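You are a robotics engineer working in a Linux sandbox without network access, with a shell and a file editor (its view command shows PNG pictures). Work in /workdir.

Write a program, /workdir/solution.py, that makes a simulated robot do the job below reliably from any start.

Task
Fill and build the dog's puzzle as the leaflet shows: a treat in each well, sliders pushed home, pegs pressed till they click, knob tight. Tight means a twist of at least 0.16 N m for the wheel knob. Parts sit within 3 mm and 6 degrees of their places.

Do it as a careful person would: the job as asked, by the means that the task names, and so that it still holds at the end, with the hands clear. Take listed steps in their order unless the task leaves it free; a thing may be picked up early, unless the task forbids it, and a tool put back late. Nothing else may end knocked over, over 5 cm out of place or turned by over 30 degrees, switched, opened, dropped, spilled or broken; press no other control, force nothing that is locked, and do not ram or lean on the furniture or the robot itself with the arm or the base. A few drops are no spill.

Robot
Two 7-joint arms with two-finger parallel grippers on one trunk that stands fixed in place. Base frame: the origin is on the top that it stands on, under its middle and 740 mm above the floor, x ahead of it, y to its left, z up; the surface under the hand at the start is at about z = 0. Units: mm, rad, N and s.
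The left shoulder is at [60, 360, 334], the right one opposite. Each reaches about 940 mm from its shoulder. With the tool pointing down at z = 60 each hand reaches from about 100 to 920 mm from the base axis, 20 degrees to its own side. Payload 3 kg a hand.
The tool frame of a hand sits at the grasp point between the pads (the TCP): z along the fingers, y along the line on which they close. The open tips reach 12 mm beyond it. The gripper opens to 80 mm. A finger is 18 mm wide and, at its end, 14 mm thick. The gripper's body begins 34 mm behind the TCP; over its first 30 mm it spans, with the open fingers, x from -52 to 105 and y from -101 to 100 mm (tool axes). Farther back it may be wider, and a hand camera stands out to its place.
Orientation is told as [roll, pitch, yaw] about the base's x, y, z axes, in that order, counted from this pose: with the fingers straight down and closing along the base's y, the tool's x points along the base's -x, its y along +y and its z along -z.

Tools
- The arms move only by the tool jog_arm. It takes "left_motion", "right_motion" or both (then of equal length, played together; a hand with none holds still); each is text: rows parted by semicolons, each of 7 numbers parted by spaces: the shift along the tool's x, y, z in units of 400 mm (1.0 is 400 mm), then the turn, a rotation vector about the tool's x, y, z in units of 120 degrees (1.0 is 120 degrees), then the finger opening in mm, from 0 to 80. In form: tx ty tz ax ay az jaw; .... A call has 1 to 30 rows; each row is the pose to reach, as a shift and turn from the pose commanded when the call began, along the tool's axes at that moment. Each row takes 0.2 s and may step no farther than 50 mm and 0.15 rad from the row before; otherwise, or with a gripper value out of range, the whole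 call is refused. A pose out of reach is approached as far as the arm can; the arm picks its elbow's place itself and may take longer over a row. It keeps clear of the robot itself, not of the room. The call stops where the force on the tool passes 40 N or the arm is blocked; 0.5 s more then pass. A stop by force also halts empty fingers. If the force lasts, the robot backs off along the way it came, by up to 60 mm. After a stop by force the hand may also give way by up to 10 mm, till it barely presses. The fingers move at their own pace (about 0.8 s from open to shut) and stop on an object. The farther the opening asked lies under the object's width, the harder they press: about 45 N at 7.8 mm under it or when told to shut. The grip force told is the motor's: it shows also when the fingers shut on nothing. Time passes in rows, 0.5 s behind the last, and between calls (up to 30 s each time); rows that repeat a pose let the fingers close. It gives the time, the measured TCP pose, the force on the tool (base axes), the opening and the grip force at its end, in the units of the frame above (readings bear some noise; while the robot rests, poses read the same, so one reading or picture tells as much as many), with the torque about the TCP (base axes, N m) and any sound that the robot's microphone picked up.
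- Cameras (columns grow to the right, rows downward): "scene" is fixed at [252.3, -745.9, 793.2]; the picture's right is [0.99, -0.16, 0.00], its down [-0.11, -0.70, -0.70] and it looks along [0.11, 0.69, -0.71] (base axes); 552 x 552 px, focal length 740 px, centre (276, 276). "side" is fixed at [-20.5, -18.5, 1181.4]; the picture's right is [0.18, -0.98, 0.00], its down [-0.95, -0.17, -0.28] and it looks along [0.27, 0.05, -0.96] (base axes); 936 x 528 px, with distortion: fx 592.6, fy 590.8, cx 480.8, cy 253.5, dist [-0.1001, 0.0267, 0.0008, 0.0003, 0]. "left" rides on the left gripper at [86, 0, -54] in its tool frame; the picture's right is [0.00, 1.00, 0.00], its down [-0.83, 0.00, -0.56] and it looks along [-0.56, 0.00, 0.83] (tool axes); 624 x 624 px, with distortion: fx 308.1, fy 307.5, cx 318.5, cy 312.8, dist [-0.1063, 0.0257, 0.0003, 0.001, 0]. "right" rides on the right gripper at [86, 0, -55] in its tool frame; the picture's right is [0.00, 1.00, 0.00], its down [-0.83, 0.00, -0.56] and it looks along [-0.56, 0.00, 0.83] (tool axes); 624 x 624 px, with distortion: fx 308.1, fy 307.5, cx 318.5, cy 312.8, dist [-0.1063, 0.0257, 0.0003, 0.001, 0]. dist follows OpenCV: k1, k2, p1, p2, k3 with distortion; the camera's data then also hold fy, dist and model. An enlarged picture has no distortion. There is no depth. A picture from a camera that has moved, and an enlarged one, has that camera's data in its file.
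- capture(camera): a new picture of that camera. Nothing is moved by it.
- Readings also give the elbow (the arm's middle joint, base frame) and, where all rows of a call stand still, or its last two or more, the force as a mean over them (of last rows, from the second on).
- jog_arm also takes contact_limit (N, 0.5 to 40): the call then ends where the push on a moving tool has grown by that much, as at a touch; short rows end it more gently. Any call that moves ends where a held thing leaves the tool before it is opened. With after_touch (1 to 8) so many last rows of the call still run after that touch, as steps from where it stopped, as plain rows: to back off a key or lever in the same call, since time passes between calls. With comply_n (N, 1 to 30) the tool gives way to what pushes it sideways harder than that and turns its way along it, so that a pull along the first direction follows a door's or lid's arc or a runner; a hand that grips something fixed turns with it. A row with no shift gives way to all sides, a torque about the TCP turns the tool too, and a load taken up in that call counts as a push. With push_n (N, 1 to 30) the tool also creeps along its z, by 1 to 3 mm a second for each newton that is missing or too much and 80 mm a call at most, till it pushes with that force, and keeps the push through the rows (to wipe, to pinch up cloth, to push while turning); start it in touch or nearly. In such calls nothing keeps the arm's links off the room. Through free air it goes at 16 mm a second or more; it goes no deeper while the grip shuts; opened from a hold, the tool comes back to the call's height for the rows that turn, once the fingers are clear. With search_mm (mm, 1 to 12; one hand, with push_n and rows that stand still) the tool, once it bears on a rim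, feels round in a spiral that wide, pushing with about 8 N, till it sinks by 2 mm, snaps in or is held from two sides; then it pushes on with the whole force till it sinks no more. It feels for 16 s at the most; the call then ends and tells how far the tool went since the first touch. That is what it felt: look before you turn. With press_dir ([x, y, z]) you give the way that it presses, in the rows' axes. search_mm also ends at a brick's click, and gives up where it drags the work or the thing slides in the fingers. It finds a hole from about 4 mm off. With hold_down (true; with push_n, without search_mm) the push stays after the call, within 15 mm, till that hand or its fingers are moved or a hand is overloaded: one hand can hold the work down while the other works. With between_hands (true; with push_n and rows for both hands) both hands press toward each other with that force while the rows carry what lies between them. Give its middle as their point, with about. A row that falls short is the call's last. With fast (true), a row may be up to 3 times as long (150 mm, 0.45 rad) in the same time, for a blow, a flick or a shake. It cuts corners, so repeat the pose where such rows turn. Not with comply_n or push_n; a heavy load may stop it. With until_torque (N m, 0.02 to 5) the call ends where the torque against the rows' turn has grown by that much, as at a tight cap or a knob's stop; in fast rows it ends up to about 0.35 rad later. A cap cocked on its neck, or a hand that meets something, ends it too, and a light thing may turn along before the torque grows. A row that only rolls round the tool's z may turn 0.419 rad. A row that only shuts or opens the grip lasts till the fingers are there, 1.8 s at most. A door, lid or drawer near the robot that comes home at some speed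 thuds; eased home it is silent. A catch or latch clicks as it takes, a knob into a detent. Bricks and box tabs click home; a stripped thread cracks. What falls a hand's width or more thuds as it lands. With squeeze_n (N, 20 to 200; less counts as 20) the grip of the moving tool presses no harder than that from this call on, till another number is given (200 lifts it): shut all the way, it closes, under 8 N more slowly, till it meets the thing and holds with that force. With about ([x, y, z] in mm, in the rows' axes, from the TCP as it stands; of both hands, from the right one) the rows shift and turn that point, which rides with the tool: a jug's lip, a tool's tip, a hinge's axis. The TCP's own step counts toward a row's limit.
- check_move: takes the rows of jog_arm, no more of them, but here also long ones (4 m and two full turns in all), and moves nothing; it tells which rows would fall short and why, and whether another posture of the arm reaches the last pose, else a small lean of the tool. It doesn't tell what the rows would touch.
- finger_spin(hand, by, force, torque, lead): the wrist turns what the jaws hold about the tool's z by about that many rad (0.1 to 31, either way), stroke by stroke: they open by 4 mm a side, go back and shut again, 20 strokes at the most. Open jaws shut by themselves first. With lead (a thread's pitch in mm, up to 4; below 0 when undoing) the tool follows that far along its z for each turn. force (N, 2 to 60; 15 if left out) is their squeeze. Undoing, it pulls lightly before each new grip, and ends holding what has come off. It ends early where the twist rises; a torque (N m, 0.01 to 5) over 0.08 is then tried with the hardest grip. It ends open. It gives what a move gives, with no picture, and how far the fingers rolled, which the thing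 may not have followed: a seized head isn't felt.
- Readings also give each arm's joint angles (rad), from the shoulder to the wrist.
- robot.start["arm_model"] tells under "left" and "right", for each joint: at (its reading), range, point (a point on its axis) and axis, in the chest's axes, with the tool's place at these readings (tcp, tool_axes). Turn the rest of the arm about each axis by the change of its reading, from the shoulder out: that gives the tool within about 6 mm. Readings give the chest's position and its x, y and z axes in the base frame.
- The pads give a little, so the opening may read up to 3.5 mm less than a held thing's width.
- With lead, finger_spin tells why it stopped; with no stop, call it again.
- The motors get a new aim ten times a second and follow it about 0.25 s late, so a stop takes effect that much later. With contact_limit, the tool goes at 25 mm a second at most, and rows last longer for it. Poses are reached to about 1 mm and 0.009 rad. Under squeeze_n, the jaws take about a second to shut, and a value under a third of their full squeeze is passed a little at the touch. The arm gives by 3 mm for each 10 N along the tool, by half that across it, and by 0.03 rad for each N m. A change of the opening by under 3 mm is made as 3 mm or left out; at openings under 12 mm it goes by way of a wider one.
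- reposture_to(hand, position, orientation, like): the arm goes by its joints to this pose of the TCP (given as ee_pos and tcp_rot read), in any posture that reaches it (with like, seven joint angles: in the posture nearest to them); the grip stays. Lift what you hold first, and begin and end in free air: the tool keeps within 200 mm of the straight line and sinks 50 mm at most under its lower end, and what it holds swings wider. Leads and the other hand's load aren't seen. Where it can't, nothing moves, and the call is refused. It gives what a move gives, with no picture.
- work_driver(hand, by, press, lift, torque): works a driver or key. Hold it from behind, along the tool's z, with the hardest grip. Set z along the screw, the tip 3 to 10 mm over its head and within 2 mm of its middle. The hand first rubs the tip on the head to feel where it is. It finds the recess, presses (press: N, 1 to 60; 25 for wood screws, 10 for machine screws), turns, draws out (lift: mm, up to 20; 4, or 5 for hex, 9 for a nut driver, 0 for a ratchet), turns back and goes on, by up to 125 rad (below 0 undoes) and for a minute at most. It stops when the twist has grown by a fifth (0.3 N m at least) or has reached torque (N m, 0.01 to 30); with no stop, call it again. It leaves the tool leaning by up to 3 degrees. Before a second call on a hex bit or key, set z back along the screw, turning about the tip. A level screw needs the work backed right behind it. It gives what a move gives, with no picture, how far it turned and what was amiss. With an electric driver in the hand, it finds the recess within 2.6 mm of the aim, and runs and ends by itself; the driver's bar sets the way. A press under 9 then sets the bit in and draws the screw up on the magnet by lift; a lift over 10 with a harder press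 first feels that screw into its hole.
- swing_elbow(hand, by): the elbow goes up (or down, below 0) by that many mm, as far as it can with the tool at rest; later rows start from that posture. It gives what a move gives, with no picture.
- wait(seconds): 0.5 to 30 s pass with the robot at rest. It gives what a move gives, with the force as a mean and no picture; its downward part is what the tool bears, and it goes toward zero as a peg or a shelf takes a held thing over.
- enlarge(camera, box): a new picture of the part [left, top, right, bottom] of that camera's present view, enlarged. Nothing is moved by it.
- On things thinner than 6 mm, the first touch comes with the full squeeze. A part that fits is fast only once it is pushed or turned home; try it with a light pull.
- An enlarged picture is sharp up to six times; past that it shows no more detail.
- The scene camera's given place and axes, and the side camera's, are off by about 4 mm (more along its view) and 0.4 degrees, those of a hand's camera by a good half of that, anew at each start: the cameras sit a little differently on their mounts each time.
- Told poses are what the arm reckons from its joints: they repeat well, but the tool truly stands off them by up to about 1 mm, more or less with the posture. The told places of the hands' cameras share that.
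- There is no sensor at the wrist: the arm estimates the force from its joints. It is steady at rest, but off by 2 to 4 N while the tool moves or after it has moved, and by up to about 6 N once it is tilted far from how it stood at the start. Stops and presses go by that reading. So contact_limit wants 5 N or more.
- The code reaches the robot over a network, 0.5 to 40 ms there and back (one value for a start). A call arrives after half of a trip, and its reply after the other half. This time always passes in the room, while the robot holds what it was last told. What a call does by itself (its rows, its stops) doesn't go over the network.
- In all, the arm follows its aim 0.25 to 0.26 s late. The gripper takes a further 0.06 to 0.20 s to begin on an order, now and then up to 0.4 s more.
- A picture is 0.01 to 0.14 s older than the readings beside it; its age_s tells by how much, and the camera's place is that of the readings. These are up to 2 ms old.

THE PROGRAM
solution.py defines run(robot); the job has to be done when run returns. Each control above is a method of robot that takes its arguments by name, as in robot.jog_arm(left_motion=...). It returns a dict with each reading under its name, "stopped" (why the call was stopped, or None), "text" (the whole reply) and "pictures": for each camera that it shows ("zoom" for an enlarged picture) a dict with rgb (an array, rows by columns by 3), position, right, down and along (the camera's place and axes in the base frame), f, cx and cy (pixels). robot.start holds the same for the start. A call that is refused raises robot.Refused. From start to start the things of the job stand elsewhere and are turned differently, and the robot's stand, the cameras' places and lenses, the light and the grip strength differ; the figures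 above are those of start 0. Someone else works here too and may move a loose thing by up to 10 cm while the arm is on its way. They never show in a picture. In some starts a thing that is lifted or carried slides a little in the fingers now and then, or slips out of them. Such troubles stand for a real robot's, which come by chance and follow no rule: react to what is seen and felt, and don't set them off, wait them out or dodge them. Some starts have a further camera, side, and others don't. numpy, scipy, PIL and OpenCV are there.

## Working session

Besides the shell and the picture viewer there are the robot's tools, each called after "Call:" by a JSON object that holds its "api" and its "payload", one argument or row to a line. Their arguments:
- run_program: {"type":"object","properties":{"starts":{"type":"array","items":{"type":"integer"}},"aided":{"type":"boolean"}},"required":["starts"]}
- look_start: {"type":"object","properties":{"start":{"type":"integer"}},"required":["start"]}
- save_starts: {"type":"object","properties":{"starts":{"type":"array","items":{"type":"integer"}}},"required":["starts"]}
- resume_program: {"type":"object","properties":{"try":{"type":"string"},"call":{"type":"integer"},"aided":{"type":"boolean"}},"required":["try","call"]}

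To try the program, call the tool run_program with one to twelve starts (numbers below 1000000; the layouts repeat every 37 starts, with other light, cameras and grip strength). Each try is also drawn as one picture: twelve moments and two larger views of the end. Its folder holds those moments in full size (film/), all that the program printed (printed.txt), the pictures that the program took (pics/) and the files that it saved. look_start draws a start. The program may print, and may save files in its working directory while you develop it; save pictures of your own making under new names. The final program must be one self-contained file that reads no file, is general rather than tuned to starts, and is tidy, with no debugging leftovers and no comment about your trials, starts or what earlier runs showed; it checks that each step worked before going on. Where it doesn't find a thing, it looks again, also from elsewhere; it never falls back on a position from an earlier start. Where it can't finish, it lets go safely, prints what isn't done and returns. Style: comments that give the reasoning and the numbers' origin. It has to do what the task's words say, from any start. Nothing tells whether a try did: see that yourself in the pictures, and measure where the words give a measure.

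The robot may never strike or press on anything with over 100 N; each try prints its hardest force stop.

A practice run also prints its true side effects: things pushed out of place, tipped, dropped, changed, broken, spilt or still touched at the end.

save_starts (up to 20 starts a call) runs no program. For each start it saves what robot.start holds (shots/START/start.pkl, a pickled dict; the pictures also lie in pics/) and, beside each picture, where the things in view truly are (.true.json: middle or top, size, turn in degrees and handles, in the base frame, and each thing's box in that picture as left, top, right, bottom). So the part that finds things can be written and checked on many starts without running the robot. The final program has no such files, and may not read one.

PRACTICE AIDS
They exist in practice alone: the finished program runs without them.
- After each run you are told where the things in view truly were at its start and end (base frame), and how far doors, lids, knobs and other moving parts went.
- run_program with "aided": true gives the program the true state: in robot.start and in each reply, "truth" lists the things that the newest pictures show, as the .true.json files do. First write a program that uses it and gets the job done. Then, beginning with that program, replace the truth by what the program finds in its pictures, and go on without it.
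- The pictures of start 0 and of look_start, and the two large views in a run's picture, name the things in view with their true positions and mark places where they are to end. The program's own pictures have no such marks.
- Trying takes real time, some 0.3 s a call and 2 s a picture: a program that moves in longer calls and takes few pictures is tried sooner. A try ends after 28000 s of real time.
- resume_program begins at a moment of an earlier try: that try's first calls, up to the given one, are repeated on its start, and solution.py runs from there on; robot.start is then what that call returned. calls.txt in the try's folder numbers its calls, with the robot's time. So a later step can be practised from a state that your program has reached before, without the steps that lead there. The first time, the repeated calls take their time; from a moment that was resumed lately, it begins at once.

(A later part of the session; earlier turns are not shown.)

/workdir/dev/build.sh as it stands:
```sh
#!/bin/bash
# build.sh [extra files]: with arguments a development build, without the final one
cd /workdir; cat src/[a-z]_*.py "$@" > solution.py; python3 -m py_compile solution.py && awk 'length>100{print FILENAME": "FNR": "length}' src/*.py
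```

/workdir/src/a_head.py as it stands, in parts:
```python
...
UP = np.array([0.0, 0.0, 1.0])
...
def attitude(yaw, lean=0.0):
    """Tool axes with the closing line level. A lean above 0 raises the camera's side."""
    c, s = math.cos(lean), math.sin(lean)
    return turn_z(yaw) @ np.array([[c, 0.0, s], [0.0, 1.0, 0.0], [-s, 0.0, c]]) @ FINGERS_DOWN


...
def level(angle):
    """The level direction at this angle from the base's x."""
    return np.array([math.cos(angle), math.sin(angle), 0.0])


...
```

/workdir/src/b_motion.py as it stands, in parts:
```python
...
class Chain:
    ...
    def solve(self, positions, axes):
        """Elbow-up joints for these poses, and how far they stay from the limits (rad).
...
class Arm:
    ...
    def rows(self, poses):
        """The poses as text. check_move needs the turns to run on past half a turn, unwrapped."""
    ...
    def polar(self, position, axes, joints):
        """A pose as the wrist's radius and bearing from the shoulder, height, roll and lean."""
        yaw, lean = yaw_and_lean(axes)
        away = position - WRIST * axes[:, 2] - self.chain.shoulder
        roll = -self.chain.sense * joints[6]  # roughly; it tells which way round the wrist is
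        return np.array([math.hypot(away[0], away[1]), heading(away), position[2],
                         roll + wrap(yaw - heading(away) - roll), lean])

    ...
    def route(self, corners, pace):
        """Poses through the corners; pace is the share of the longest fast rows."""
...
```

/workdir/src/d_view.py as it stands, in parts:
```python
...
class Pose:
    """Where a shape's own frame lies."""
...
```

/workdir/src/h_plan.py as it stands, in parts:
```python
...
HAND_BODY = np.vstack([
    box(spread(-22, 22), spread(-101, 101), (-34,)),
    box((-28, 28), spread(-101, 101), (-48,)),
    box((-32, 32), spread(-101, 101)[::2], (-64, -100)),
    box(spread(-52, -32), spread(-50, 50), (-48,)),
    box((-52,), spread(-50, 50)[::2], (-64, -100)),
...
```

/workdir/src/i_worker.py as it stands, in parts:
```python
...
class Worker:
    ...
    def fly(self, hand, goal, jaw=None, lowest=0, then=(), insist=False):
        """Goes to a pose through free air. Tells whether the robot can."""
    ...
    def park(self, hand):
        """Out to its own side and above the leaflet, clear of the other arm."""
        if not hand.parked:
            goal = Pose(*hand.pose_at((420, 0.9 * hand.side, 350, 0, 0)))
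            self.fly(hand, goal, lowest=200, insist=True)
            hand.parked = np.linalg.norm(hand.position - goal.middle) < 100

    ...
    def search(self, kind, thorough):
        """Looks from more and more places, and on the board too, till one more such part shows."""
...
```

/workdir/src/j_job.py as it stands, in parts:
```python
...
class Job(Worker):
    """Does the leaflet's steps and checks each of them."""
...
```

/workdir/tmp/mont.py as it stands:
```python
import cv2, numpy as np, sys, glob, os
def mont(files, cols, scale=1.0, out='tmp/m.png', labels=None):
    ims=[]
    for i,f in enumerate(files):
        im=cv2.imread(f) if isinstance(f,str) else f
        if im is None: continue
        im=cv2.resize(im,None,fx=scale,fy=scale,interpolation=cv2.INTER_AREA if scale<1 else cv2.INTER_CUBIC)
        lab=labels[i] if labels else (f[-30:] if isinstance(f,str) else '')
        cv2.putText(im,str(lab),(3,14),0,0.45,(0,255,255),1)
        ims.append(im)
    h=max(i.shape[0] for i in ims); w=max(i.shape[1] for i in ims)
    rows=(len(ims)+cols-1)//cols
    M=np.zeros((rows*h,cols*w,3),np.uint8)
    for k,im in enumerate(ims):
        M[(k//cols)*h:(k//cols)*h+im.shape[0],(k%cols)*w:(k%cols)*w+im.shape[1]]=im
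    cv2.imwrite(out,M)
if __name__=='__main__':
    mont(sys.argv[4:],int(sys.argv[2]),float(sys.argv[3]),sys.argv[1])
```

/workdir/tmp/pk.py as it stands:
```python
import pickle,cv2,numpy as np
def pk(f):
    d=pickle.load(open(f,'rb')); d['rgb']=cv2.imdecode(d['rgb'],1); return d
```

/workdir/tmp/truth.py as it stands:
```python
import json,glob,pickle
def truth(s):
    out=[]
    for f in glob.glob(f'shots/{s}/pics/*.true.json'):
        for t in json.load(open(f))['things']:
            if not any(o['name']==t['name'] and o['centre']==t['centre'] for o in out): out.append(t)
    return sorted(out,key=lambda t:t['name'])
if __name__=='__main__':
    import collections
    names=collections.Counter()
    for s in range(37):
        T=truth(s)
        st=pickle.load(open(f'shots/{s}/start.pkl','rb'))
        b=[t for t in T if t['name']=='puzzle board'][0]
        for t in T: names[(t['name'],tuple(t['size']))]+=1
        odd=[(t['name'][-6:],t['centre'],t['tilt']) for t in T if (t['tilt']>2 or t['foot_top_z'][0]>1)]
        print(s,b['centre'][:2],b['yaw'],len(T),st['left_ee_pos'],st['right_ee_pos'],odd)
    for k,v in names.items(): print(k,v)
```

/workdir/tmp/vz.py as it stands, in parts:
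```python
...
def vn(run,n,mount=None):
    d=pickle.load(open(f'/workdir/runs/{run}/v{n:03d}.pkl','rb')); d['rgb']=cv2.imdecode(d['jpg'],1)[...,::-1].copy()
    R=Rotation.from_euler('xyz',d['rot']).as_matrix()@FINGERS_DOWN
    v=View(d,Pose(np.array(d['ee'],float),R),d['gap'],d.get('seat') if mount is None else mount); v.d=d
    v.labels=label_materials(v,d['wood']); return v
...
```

```bash
cd /workdir; cat > dev/t_probe.py <<'E'

def MAIN(robot):
    job=Job(robot); L,R=job.hands
    def probe(h,pos,ax):
        way=[(*p,32) for p in h.route([h.polar(h.aim,h.aim_axes,h.joints),h.polar(pos+60*UP,ax,h.chain.solve(pos,ax)[0][0])],0.7)]+[(pos,ax,32)]
        t=robot.check_move(**h.rows(way))['text']
        if 'fall short' not in t: return ' ok'
        if 'another posture' in t: return '  p'
        m=re.search(r'short by ([\d.]+) mm',t)
        return ('b' if "robot's body" in t else 'o' if 'other arm' in t else 'j')+f"{min(99,int(float(m[1]))):02d}"
    def grid(h,c,yaws,leans,offs,foot=3):
        for lean in leans:
            l=math.radians(lean)
            z=max(foot+12*math.cos(l)+9*abs(math.sin(l)),2.5-(HAND_BODY@attitude(0,l).T)[:,2].min())
            for off in offs:
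                print(f"{h.name[0]} lean {lean:3d} z{z:.0f} off {off:2d}",' '.join(probe(h,np.array([*c,z])+off*np.sign(lean or 1)*level(math.radians(y)),attitude(math.radians(y),l)) for y in yaws))
    job.park(R); job.fly(L,Pose(np.array([250,60,200.]),attitude(-1.0,0.5)))
    ys=list(range(-100,-19,10)); print('treat',ys); grid(L,(97,253),ys,(50,55,58,66),(5,9,13))
    ys=list(range(-160,-79,10)); print('peg',ys); grid(L,(140,-260),ys,(-28,-20),(0,5,10))
    ys=list(range(0,81,10)); print('peg',ys); grid(L,(140,-260),ys,(30,42),(0,5,10))
    job.park(L); job.fly(R,Pose(np.array([250,-60,200.]),attitude(1.0,0.5)))
    print('peg',ys); grid(R,(140,-260),ys,(42,50),(0,5,10))
_r2=run
def run(robot):
    MAIN(robot)
E
dev/build.sh dev/wrap.py dev/t_probe.py; cd tmp; cat > m1.py <<'E'
from vz import *
ims=[cv2.resize(vn(r,n).rgb[...,::-1],(480,480)) for r,n in (('029_start35',27),('029_start35',28),('029_start12',33))]
cv2.imwrite('/workdir/tmp/m1.png',np.hstack(ims))
E
python3 m1.py
```

```text
(no output)
```

View /workdir/tmp/m1.png

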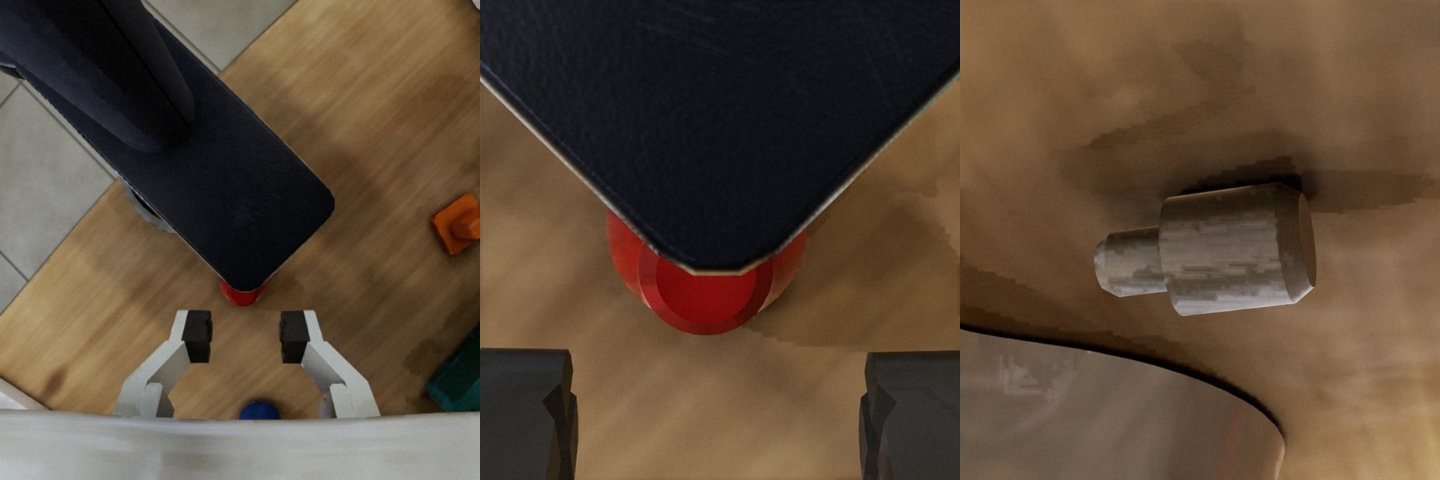

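Call:
{"api": "run_program", "payload": {
  "starts": [23]
}}

```text
start 23: the program ran to its end; ended at 19 s after 278 calls; force stops 0; side effects: none; picture: runs/030_start23/film.png
truly, at the start (base frame, mm): puzzle board middle [338.0, -80.0, 37.0], turned -90.0 degrees; round dog treat middle [97.0, 253.0, 8.0], turned -160.0 degrees; round dog treat middle [48.0, 228.0, 8.0], turned -2.0 degrees; round dog treat middle [480.0, 32.0, 8.0], turned 154.0 degrees; round dog treat middle [180.0, -1.0, 8.0], turned 58.0 degrees; round dog treat middle [246.0, 420.0, 8.0], turned -5.0 degrees; round dog treat middle [241.0, 314.0, 16.0], turned -14.0 degrees; round dog treat middle [327.0, 273.0, 16.0], turned -139.0 degrees; round dog treat middle [400.0, 213.0, 8.0], turned -144.0 degrees; window wheel middle [485.0, 344.0, 11.0], turned 139.0 degrees; wheel collar middle [181.0, 130.0, 5.0], turned 154.0 degrees; puzzle slider middle [496.0, -129.0, 14.0], turned 2.0 degrees; puzzle slider middle [216.0, -301.0, 14.0], turned 111.0 degrees; red cone middle [491.0, -335.0, 21.0], turned -62.0 degrees; yellow cone middle [146.0, -519.0, 21.0], turned 76.0 degrees; blue cone middle [270.0, -391.0, 21.0], turned -79.0 degrees
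truly, at the end (base frame, mm): puzzle board middle [338.0, -80.0, 37.0], turned -90.0 degrees; round dog treat middle [97.0, 253.0, 8.0], turned -160.0 degrees; round dog treat middle [48.0, 228.0, 8.0], turned -2.0 degrees; round dog treat middle [480.0, 32.0, 8.0], turned 154.0 degrees; round dog treat middle [180.0, -1.0, 8.0], turned 58.0 degrees; round dog treat middle [246.0, 420.0, 8.0], turned -5.0 degrees; round dog treat middle [241.0, 314.0, 16.0], turned -14.0 degrees; round dog treat middle [327.0, 273.0, 16.0], turned -139.0 degrees; round dog treat middle [400.0, 213.0, 8.0], turned -144.0 degrees; window wheel middle [485.0, 344.0, 11.0], turned 139.0 degrees; wheel collar middle [181.0, 130.0, 5.0], turned 154.0 degrees; puzzle slider middle [496.0, -129.0, 14.0], turned 2.0 degrees; puzzle slider middle [216.0, -301.0, 14.0], turned 111.0 degrees; red cone middle [491.0, -335.0, 21.0], turned -62.0 degrees; yellow cone middle [146.0, -519.0, 21.0], turned 76.0 degrees; blue cone middle [270.0, -391.0, 21.0], turned -79.0 degrees
treat [-100, -90, -80, -70, -60, -50, -40, -30, -20]
l lean  50 z18 off  5 b14 b06 b34 b34 b50 b10 b19 b27 b36
l lean  50 z18 off  9 b09 b57 b32 b32 b32 b05 b15 b24 b32
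l lean  50 z18 off 13 b05 b32 b31 b31 b31 b45 b11 b20 b29
l lean  55 z18 off  5 b14 b06 b29 b27 b53 b11 b19 b28 b36
l lean  55 z18 off  9 b09   p  ok  ok  ok   p b15 b24 b32
l lean  55 z18 off 13   p  ok  ok  ok  ok   p   p   p b29
l lean  58 z21 off  5   p   p  ok  ok   p   p   p b27 b35
l lean  58 z21 off  9   p   p  ok  ok  ok   p   p b23 b32
l lean  58 z21 off 13   p  ok  ok  ok  ok   p   p b19 b28
l lean  66 z30 off  5 b13 b06  ok  ok b52 b10 b19 b27 b36
l lean  66 z30 off  9 b09   p  ok  ok  ok b05 b14 b23 b31
l lean  66 z30 off 13 b05  ok  ok  ok  ok   p b10 b19 b28
peg [-160, -150, -140, -130, -120, -110, -100, -90, -80]
l lean -28 z18 off  0 b10 b07 b06 b03 b05 b08 b09 b18 b29
l lean -28 z18 off  5 b04 b58  ok  ok  ok   p b58 b12 b20
l lean -28 z18 off 10  ok  ok  ok  ok  ok  ok  ok   p b17
l lean -20 z17 off  0 b18 b18 b15 b13 b16 b17 b17 b16 b37
l lean -20 z17 off  5 b13 b12 b09 b07 b09 b12 b12 b11 b29
l lean -20 z17 off 10 b07 b06 b61 b46 b58 b05 b06 b06 b20
peg [0, 10, 20, 30, 40, 50, 60, 70, 80]
l lean  30 z18 off  0 o58 o45 b23 o59 o08 o54 o61 o57 b29
l lean  30 z18 off  5 o53 b23 b12 b45 b45 b45 b45 b45 b08
l lean  30 z18 off 10 o46 o33 b45 b45 b45 b45 b45 b45 b45
l lean  42 z18 off  0 b42 b30 b20 b37 b37 b36 b36 b37 b29
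l lean  42 z18 off  5 b31 b24 b10 b36 b36 b36 b36 b36 b11
l lean  42 z18 off 10 b25 b16 b36 b36 b35 b35 b35 b35 b36
peg [0, 10, 20, 30, 40, 50, 60, 70, 80]
r lean  42 z18 off  0 b29 j30 b10 j17 b36 b36 b36 b36 b07
r lean  42 z18 off  5 j33 j22 j17 b36 b36 b36 b36 b36 j18
r lean  42 z18 off 10 j28 j19 b35 b36 b36 b35 b36 b35 b36
r lean  50 z18 off  0 b26 b19 b11 b48 b31 b30 b31 b31 b08
r lean  50 z18 off  5 b22   p   p  ok  ok  ok  ok  ok b53
r lean  50 z18 off 10 b18   p  ok  ok  ok  ok  ok  ok  ok
```

```bash
cd /workdir; wc -l src/*; cat src/h_plan.py
```

```text
    88 src/a_head.py
   273 src/b_motion.py
   136 src/c_shapes.py
   273 src/d_view.py
    69 src/e_colour.py
   232 src/f_find.py
   237 src/g_scene.py
   424 src/h_plan.py
   395 src/i_worker.py
   380 src/j_job.py
  2507 total
# ---------------------------------------------------------------------------------------------
# The hand, and choosing how it takes and puts a thing
# ---------------------------------------------------------------------------------------------

def spread(low, high):
    """Values 6 mm apart at most, so that not even the post slips between a hand's points."""
    return np.linspace(low, high, math.ceil((high - low) / 6) + 1)


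# Points on the gripper (tool axes), from its stated span and the heights at which it meets the
# table when leaning: palm, flanks, the box on its back, the camera with its stem, the wrist.
HAND_BODY = np.vstack([
    box(spread(-22, 22), spread(-101, 101), (-34,)),
    box((-28, 28), spread(-101, 101), (-48,)),
    box((-32, 32), spread(-101, 101)[::2], (-64, -100)),
    box(spread(-52, -32), spread(-50, 50), (-48,)),
    box((-52,), spread(-50, 50)[::2], (-64, -100)),
    box(spread(34, 70), (-9, 0, 9), (-68,)),
    *(box((x,), spread(-21, 21), (z,)) for x, z in
      ((73, -68), (79, -64), (85, -60), (91, -56), (98, -52), (105, -62), (112, -75))),
    *(circle(0, 0, z, radius)[0] for z, radius in ((-130, 55), (-180, 62), (-240, 62))),
])


def finger_points(width, opening):
    """Points all over where the fingers pass between this width and this opening."""
    ys = spread(width / 2, opening / 2 + 14)
    side = np.vstack([box(spread(-9, 9), ys, (12,)), box((-9, 9), ys, (6, 0, -9)),
                      *(box(spread(-11, 11), ys + out, (z,)) for z, out in ((-16, 7), (-25, 12)))])
    return np.vstack([side, side * [1, -1, 1]])


class Hand(Arm):
    """An arm with its camera and what it holds."""

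    def __init__(self, link, name):
        super().__init__(link, name)
        self.side = np.sign(self.chain.shoulder[1])
        self.seat = self.wood = None  # the camera's place on the tool, and its tone for the table
        self.load = None  # a Thing in the tool's frame
        self.width = 0.0  # of the load, where it is gripped
        self.parked = False

    @property
    def tool(self):
        return Pose(self.position, self.axes)

    @property
    def carried(self):
        return self.load.carried_by(self.tool)

    @property
    def eye(self):
        return self.tool.to_base(self.seat)

    def covers(self):
        return self.carried.bodies() if self.load else []

    def play(self, poses, touching=False, **options):
        reply = super().play(poses, touching, **options)
        if self.load and (self.gap < 5 or "left the tool" in reply["text"]):
            name, self.load = self.load.kind.name, None
            raise Trouble(f"the {name} slipped out of the fingers")
        return reply

    def spin(self, angle, torque):
        """Turns the knob along its thread. Gives the angle turned, and whether it got stiff."""
        reply = self.call("finger_spin", by=angle, force=15, torque=torque,
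                          lead=math.copysign(KNOB_PITCH, angle))
        self.jaw = min(80, self.gap)
        rolled = re.search(r"fingers rolled: (-?[\d.]+)", reply["text"])
        return float(rolled[1]) if rolled else 0.0, "twist" in (reply["stopped"] or "")

    def developed(self, picture):
        view = View(picture, self.tool, self.gap, self.seat)
        view.labels = label_materials(view, self.wood)
        return view

    def look(self, gauge=False):
        """A picture. One of the table, with the fingers wide open, can also gauge the camera."""
        picture = self.link.call("capture", camera=self.name)["pictures"][self.name]
        self.track()  # what is seen counts from the measured pose, and so must the next move
        if gauge:
            self.seat = camera_seat(View(picture, self.tool, self.gap))
            self.wood = wood_tone(View(picture, self.tool, self.gap, self.seat))
        return self.developed(picture)

    def zoom(self, view, point, shape):
        """An enlarged picture round a point of a view just taken, with room for a shape."""
        size = min(view.free.shape)
        reach = np.linalg.norm(shape.hull, axis=1).max() + 18
        half = int(np.clip(reach * view.scale(point), size / 12, size / 2))  # sharp up to 6 times
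        u, v = np.clip(view.project(point), half, size - half).astype(int).tolist()
        reply = self.link.call("enlarge", camera=self.name,
                               box=[u - half, v - half, u + half, v + half])
        return self.developed(reply["pictures"]["zoom"])


MARGINS = (2, 4, 8, 15)  # sideways room round the hand; things are located to about 1 mm
MARGIN_COSTS = np.array([1.5, 0.6, 0.2, 0.0])[:, None]


class Relief:
    """The height of whatever stands at each millimetre of the table, widened by each margin."""

    def __init__(self, bodies):
        heights = np.zeros([int(count * CELL) for count in MAP.shape[:2]], np.uint8)
        for body in sorted(bodies, key=lambda body: body[:, 2].max()):
            outline = cv2.convexHull(np.rint(body[:, 1::-1] - CORNER[::-1]).astype(np.int32))
            cv2.fillConvexPoly(heights, outline, min(math.ceil(body[:, 2].max() - 0.1), 255))
        self.maps = []
        for growth in np.diff([0, *MARGINS]):
            disc = cv2.getStructuringElement(cv2.MORPH_ELLIPSE, (2 * int(growth) + 1,) * 2)
            heights = cv2.dilate(heights, disc)
            self.maps.append(heights)

    def lowest(self, positions, axes, points):
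        """For each margin and tool pose, the TCP height at which these points would touch."""
        offsets = np.einsum("nij,mj->inm", axes, points, optimize=True)
        rows, columns = (np.clip(offsets[k] + positions[:, k, None] - CORNER[k] + 0.5, 0, size - 1)
                         .astype(np.int32) for k, size in enumerate(self.maps[0].shape))
        return np.array([(heights[rows, columns] - offsets[2]).max(1) for heights in self.maps])


@dataclass
class Stance:
    """A hand's pose at the work. It comes down to it from a height, where it has a first look."""
    hand: Hand
    tool: Pose
    hover: float
    width: float
    roll: float  # the last joint's angle
    cost: float
    slanting: bool = False  # whether it comes in along its fingers, and not straight down
    onward: tuple = ()  # poses that the hand has to reach from there

    @property
    def way_out(self):
        """The hand's shift for each millimetre that it rises."""
        return self.tool.axes[:, 2] / self.tool.axes[2, 2] if self.slanting else UP

    def at(self, height):
        return self.tool.middle + (height - self.tool.middle[2]) * self.way_out

    @property
    def above(self):
        return Pose(self.at(self.hover), self.tool.axes)

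    @property
    def effort(self):
        """A small charge for the time to get there, which also keeps a plan from wavering."""
        turned = abs(self.roll - self.hand.joints[6])
        return 0.5 if self.hand.parked else 0.1 * turned + 0.15 * (not self.is_near())

    def is_near(self):
        """Whether the hand is above it already, within 15 mm and 0.15 rad."""
        return (apart(self.hand.position, self.above.middle) < 15
                and abs(self.hand.position[2] - self.hover) < 30
                and angle_between(self.hand.axes, self.tool.axes) < 0.15)


def handiest(stances):
    return min(stances, key=lambda stance: stance.cost + stance.effort, default=None)


@dataclass
class Goal:
    """Where a thing is to be let go."""
    foot: np.ndarray
    yaw: float = None  # None for any
    tilt: float = 0.0
    heading: float = None  # of the axis of a thing that lies; None for any
    slack: float = 0.5  # how much higher it may be let go
    slop: float = 0.0  # how far askew (rad) it may be let go
    give: float = 0.06  # how much more, should it have turned in the fingers
    leans: tuple = (-0.9, 1.1)
    either_end: bool = False  # whether it may also stand on its head


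@dataclass
class Plan:
    """How a thing is taken, for its goal or for a stopover."""
    cost: float
    grip: Stance
    stop: Goal = None
    square: bool = True  # whether the pads meet it squarely, at a width that is known


APPROACH, RELEASE = 10.0, 7.0  # how much wider than the thing the fingers stand open
YAWS = np.radians(np.arange(0, 360, 15))
# Past these leans the camera or the box on the gripper's back would touch the table first.
GRIP_LEANS = np.radians([0, 15, 30, 42, 50, 55, -15, -28])


class Planner:
    """Weighs the ways to move one thing: with room, little lean and joints off their limits."""

    def __init__(self, scene, hands, refused, without):
        self.scene, self.hands, self.refused = scene, hands, refused
        self.bodies = scene.bodies(without)
        self.relief = Relief(self.bodies)

    def lowest(self, positions, axes, fingers):
        """For each margin and tool pose, the lowest TCP height that leaves the hand clear."""
        return np.maximum(
            self.relief.lowest(positions, axes, fingers) + 1.4,
            self.relief.lowest(positions, axes, HAND_BODY) + 2 + np.array(MARGINS)[:, None] / 4)

    def stances(self, hand, positions, axes, width, opening, slack, load=None, slanting=False):
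        """Stances for the tool poses that work, each raised by up to its slack; else None."""
        positions, axes = np.array(positions, float), np.array(axes)
        ways = axes[:, :, 2] / axes[:, 2:, 2] if slanting else UP + 0 * positions
        lowest = np.max([self.lowest(positions + up * ways, axes, finger_points(width, opening))
                         - up for up in (range(0, 61, 6) if slanting else [0])], 0)
        rises = np.maximum(0, lowest - positions[:, 2])
        costs = np.where(rises <= slack, MARGIN_COSTS + 0.1 * rises, np.inf)
        positions[:, 2] += np.take_along_axis(rises, costs.argmin(0)[None], 0)[0]
        # From 60 mm up the work lies in the middle of the picture, clear of the fingers.
        hovers = np.maximum(positions[:, 2] + 60, np.minimum(lowest[2], 120) + 15)
        if load:
            hanging = self.relief.lowest(positions, axes, np.vstack(load.bodies())[::4])
            hovers = np.maximum(hovers, hanging[-1] + 15)
        found = [None] * len(positions)
        chosen = np.flatnonzero(np.isfinite(costs.min(0)))
        if len(chosen):
            above = positions + (hovers - positions[:, 2])[:, None] * ways
            joints, margins = hand.chain.solve(np.vstack([positions[chosen], above[chosen]]),
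                                               np.tile(axes[chosen], (2, 1, 1)))
            strains = hand.chain.strain(joints).reshape(2, -1).max(0)
            margins = margins.reshape(2, -1).min(0)
            for k, roll, margin, strain in zip(chosen, joints[:, 6], margins, strains):
                tool = Pose(positions[k], axes[k])
                if margin > 0.06 and not self.was_refused(hand, tool, slanting):
                    cost = (costs[:, k].min() + abs(yaw_and_lean(axes[k])[1])
                            + 4 * max(0, 0.3 - margin) + 1.5 * strain)
                    found[k] = Stance(hand, tool, hovers[k], width, roll, cost, slanting)
        return found

    def was_refused(self, hand, tool, slanting):
        return any(old.hand is hand and old.slanting == slanting
                   and apart(old.tool.middle, tool.middle) < 25
                   and np.trace(old.tool.axes.T @ tool.axes) > 2.9  # within 0.3 rad
                   for old in self.refused)

    def grips(self, thing):
        """All ways to grip a thing square to its axis, the best first."""
        kind, pose = thing.kind, thing.pose
        axis, height = pose.axes[:, 2], kind.grip
        if len(kind.widths) > 1:
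            lines = [([heading(line)], width) for line, width in zip(pose.axes.T, kind.widths)
                     if abs(line[2]) < 0.1]
        else:
            upright = abs(axis[2]) > 0.99
            lines = [(YAWS[:12] if upright else [heading(np.cross(UP, axis))], kind.widths[0])]
        if axis[2] < -0.9:  # on its head
            axis, height = -axis, min(height, 14)
        contact = pose.middle + (height - kind.shape.height / 2) * axis
        found = []
        for headings, width in lines:
            axes = np.array([attitude(line + quarter, lean) for line in headings
                             for quarter in (-math.pi / 2, math.pi / 2) for lean in GRIP_LEANS])
            # The pads bear 6 mm from their tips. Where a corner would reach farther towards
            # the thing's foot, onto a disc or a shoulder, the grip moves up by as much.
            reach = -6 * axes[:, :, 2] @ axis + 9 * abs(axes[:, :, 0] @ axis)
            positions = contact - 6 * axes[:, :, 2] + np.maximum(0, reach - 6)[:, None] * axis
            tips = positions[:, 2] + 12 * axes[:, 2, 2] - 9 * abs(axes[:, 2, 0])
            slack = np.maximum(0, contact[2] - 3 - tips)
            for hand in self.hands:
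                found += filter(None, self.stances(hand, positions, axes, width, width + APPROACH,
                                                   slack))
        for stance in found:
            stance.cost += stance.effort
        return sorted(found, key=lambda stance: stance.cost)

    def puts(self, hand, load, width, goal, eased=False):
        """All ways to let go of a load at the goal. The hand's lean sets the load's tilt.

        Grips are chosen by the strict terms, so the eased ones leave room for how they turn out.
        """
        axis = load.pose.axes[:, 2]
        slant = math.atan2(-axis[0], -axis[2])  # from upright, with the fingers straight down
        give, leans = goal.give * eased, np.array(goal.leans) * (1 + 0.1 * eased)
        tilts = (0, math.pi) if goal.either_end else (goal.tilt, -goal.tilt)
        ways = {(wrap(tilt - slant), np.clip(wrap(tilt - slant) + askew, *leans))
                for tilt in tilts for askew in (0, -give, give)}
        found = []
        for wanted, lean in sorted(ways):
            if abs(wanted - lean) > goal.slop + give + 1e-6:
                continue
            yaws = YAWS
            if goal.yaw is not None:
                own = heading(attitude(0, lean) @ load.pose.axes[:, 0])
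                yaws = goal.yaw - own + np.arange(0, 6.2, load.kind.period)
            elif goal.heading is not None:
                yaws = [goal.heading - heading(attitude(0, lean) @ axis)]
            axes = [attitude(yaw, lean) for yaw in yaws]
            positions = [load.kind.resting(goal.foot, tool @ load.pose.axes, goal.foot[2]).middle
                         - tool @ load.pose.middle for tool in axes]
            for stance in filter(None, self.stances(hand, positions, axes, width, width + RELEASE,
                                                    goal.slack + eased, load)):
                stance.cost += 3 * abs(wanted - lean)
                found.append(stance)
        return found

    def pairs(self, thing, grips, goal, every=False):
        """Grips and puts that go together, as (cost, grip, put, load), the best first."""
        found, known, bound = [], {}, math.inf
        for grip in grips:
            if grip.cost > bound and not every:
                break
            load = Thing(thing.kind, thing.pose.seen_from(grip.tool))
            key = (grip.hand.name, *load.pose.middle.round(), *load.pose.axes[:, 2].round(2),
                   *(load.pose.axes[:, 0].round(2) if thing.kind.period else ()))
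            if key not in known:
                known[key] = self.puts(grip.hand, load, grip.width, goal)
            for put in known[key]:
                found.append((grip.cost + put.cost + 0.05 * abs(put.roll - grip.roll), grip, put,
                              load))
                bound = min(bound, found[-1][0])
        return sorted(found, key=lambda pair: pair[0])

    def spots(self, kind, near):
        """Free places on the table to put a thing down between two grips, the best first."""
        heights = self.relief.maps[0][::int(CELL), ::int(CELL)]
        room, headroom = (CELL * ndimage.distance_transform_edt(free) for free in
                          ((heights == 0) & (self.scene.table > 0), heights < 45))
        room -= kind.shape.radius
        costs = np.linalg.norm(MAP - near * [1, 1, 0], axis=2) - 5 * np.minimum(room, 80)
        costs -= 5 * np.minimum(headroom, 130)  # the gripper's body has to fit, any way round
        for hand in self.hands:  # both hands should reach it, fingers down
            radius = np.linalg.norm((MAP - hand.chain.shoulder)[..., :2], axis=2)
            costs += 3 * np.maximum(0, abs(radius - 550) - 190)
        costs += 3 * np.maximum(0, 250 - MAP[..., 0])  # nearer in, the mast cramps the arms
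        costs[(room < 25) | (MAP[..., 0] < 150)] = np.inf
        for _ in range(12):
            if np.isinf(costs.min()):
                return
            place = MAP[np.unravel_index(costs.argmin(), costs.shape)]
            yield place
            costs[np.linalg.norm(MAP - place, axis=2) < 70] = np.inf

    def stopovers(self, kind, tilt, near):
        """Goals on the table: upright, where the kind stands safely, or lying if it lies now."""
        for place in self.spots(kind, near):
            goal = Goal(place + 0.5 * UP, slack=3, slop=0.1, give=0.1, leans=(-0.5, 0.9))
            if kind.name != "peg":
                # A treat tips back onto its foot from 53 degrees, a cone from 40.
                yield replace(goal, slop={TREAT: 0.6, CONE: 0.4}.get(kind.shape, goal.slop))
            if kind.name == "peg" or (tilt > 1.3 and kind.lying):
                yield replace(goal, tilt=kind.lying, slop=0.25, leans=(-0.5, 0.95))

    def plan(self, thing, goal, direct_only=False):
        """The best plan to bring a thing to the goal, or None.

        Where no grip serves both ends, the thing is first put down where one does, turned as
        needed and within reach of the other hand.
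        """
        grips = self.grips(thing)
        direct = self.pairs(thing, grips, goal)
        best = Plan(*direct[0][:2]) if direct else None
        if direct_only or not grips or (best and best.cost < 3.5):
            return best
        kind, nearer, tried = thing.kind, None, 0
        for stop in self.stopovers(kind, thing.pose.tilt, (thing.pose.middle + goal.foot) / 2):
            headings = set()
            for cost, grip, put, load in self.pairs(thing, grips, stop, every=stop.tilt > 0):
                axes = put.tool.axes @ load.pose.axes
                direction = round(heading(axes[:, 2]) / 0.26) if stop.tilt else 0
                if direction in headings or (best and cost + 1.5 > best.cost):
                    continue
                headings.add(direction)
                axes = axes if stop.tilt else turn_z(heading(axes[:, 0]))
                onward = self.plan(Thing(kind, kind.resting(stop.foot, axes, 0)), goal, True)
                aimed = replace(stop, heading=heading(axes[:, 2])) if stop.tilt else stop
                if onward and (not best or cost + onward.cost + 1.5 < best.cost):
                    best = Plan(cost + onward.cost + 1.5, grip, aimed)
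                elif not nearer and stop.tilt < thing.pose.tilt - 0.5:
                    nearer = Plan(cost, grip, aimed)  # a thing on its head takes two stopovers
            tried += bool(best)
            if tried >= 2:
                break
        return best or nearer

    def pinches(self, thing, slanting):
        """All ways to pinch a thing, square to it or not, the best first."""
        # A tall part that stands is taken by its top 14 mm, any other 3 mm off the floor.
        tips = max(thing.foot + 3, thing.top - 14 if thing.pose.tilt < 0.3 else 0)
        middle = np.array([*thing.pose.middle[:2], tips])
        hull = np.vstack(thing.bodies()) - middle
        hull = hull[(hull[:, 2] > -1.5) & (hull[:, 2] < 25)]  # what the pads can meet
        # The pads are 18 mm wide, so upright ones still hold when set 5 mm to one side.
        leans, asides = np.r_[GRIP_LEANS, 0, 0], np.r_[0 * GRIP_LEANS, -5, 5]
        heights = 12 * np.cos(leans) + 9 * abs(np.sin(leans))  # of the TCP, over the tips
        found = []
        for yaw in YAWS + (thing.pose.yaw if thing.kind.period else heading(thing.pose.axes[:, 2])):
            along, across = (hull @ turn_z(yaw)).T[:2]
            # The pinch is safest where the two pads first touch at points that face each other.
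            one, other = (along[abs(across - end) < 0.7] for end in (across.min(), across.max()))
            skew = max(0, one.min() - other.max(), other.min() - one.max())
            width = np.ptp(across)
            offsets = np.column_stack([asides, 0 * asides + across.min() + width / 2, heights])
            for hand in self.hands if width + APPROACH <= 80 else ():
                stances = self.stances(hand, middle + offsets @ turn_z(-yaw),
                                       [attitude(yaw, lean) for lean in leans], width,
                                       width + APPROACH, np.where(leans, 3, 1), slanting=slanting)
                found += [replace(stance, cost=stance.cost + stance.effort + charge)
                          for stance, charge in zip(stances, skew / 8 + abs(asides) / 15) if stance]
        return sorted(found, key=lambda stance: stance.cost)

    def rescue(self, thing):
        """The plan to pinch a hemmed-in thing and set it down in the open, or None."""
        grips = self.pinches(thing, slanting=False)
        if not grips:  # the robot itself keeps the hand off the plate, which it may now go under
            self.relief = Relief([body for body in self.bodies if body is not MAST_PLATE])
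            grips = self.pinches(thing, slanting=True)
        for place in self.spots(thing.kind, thing.pose.middle):
            for grip in grips[:10]:
                lean = yaw_and_lean(grip.tool.axes)[1]
                stop = Goal(place + 0.5 * UP, slack=3, slop=math.pi, leans=(lean, lean))
                for cost, *_ in self.pairs(thing, [grip], stop):
                    return Plan(cost, grip, stop, square=False)
        return None
```

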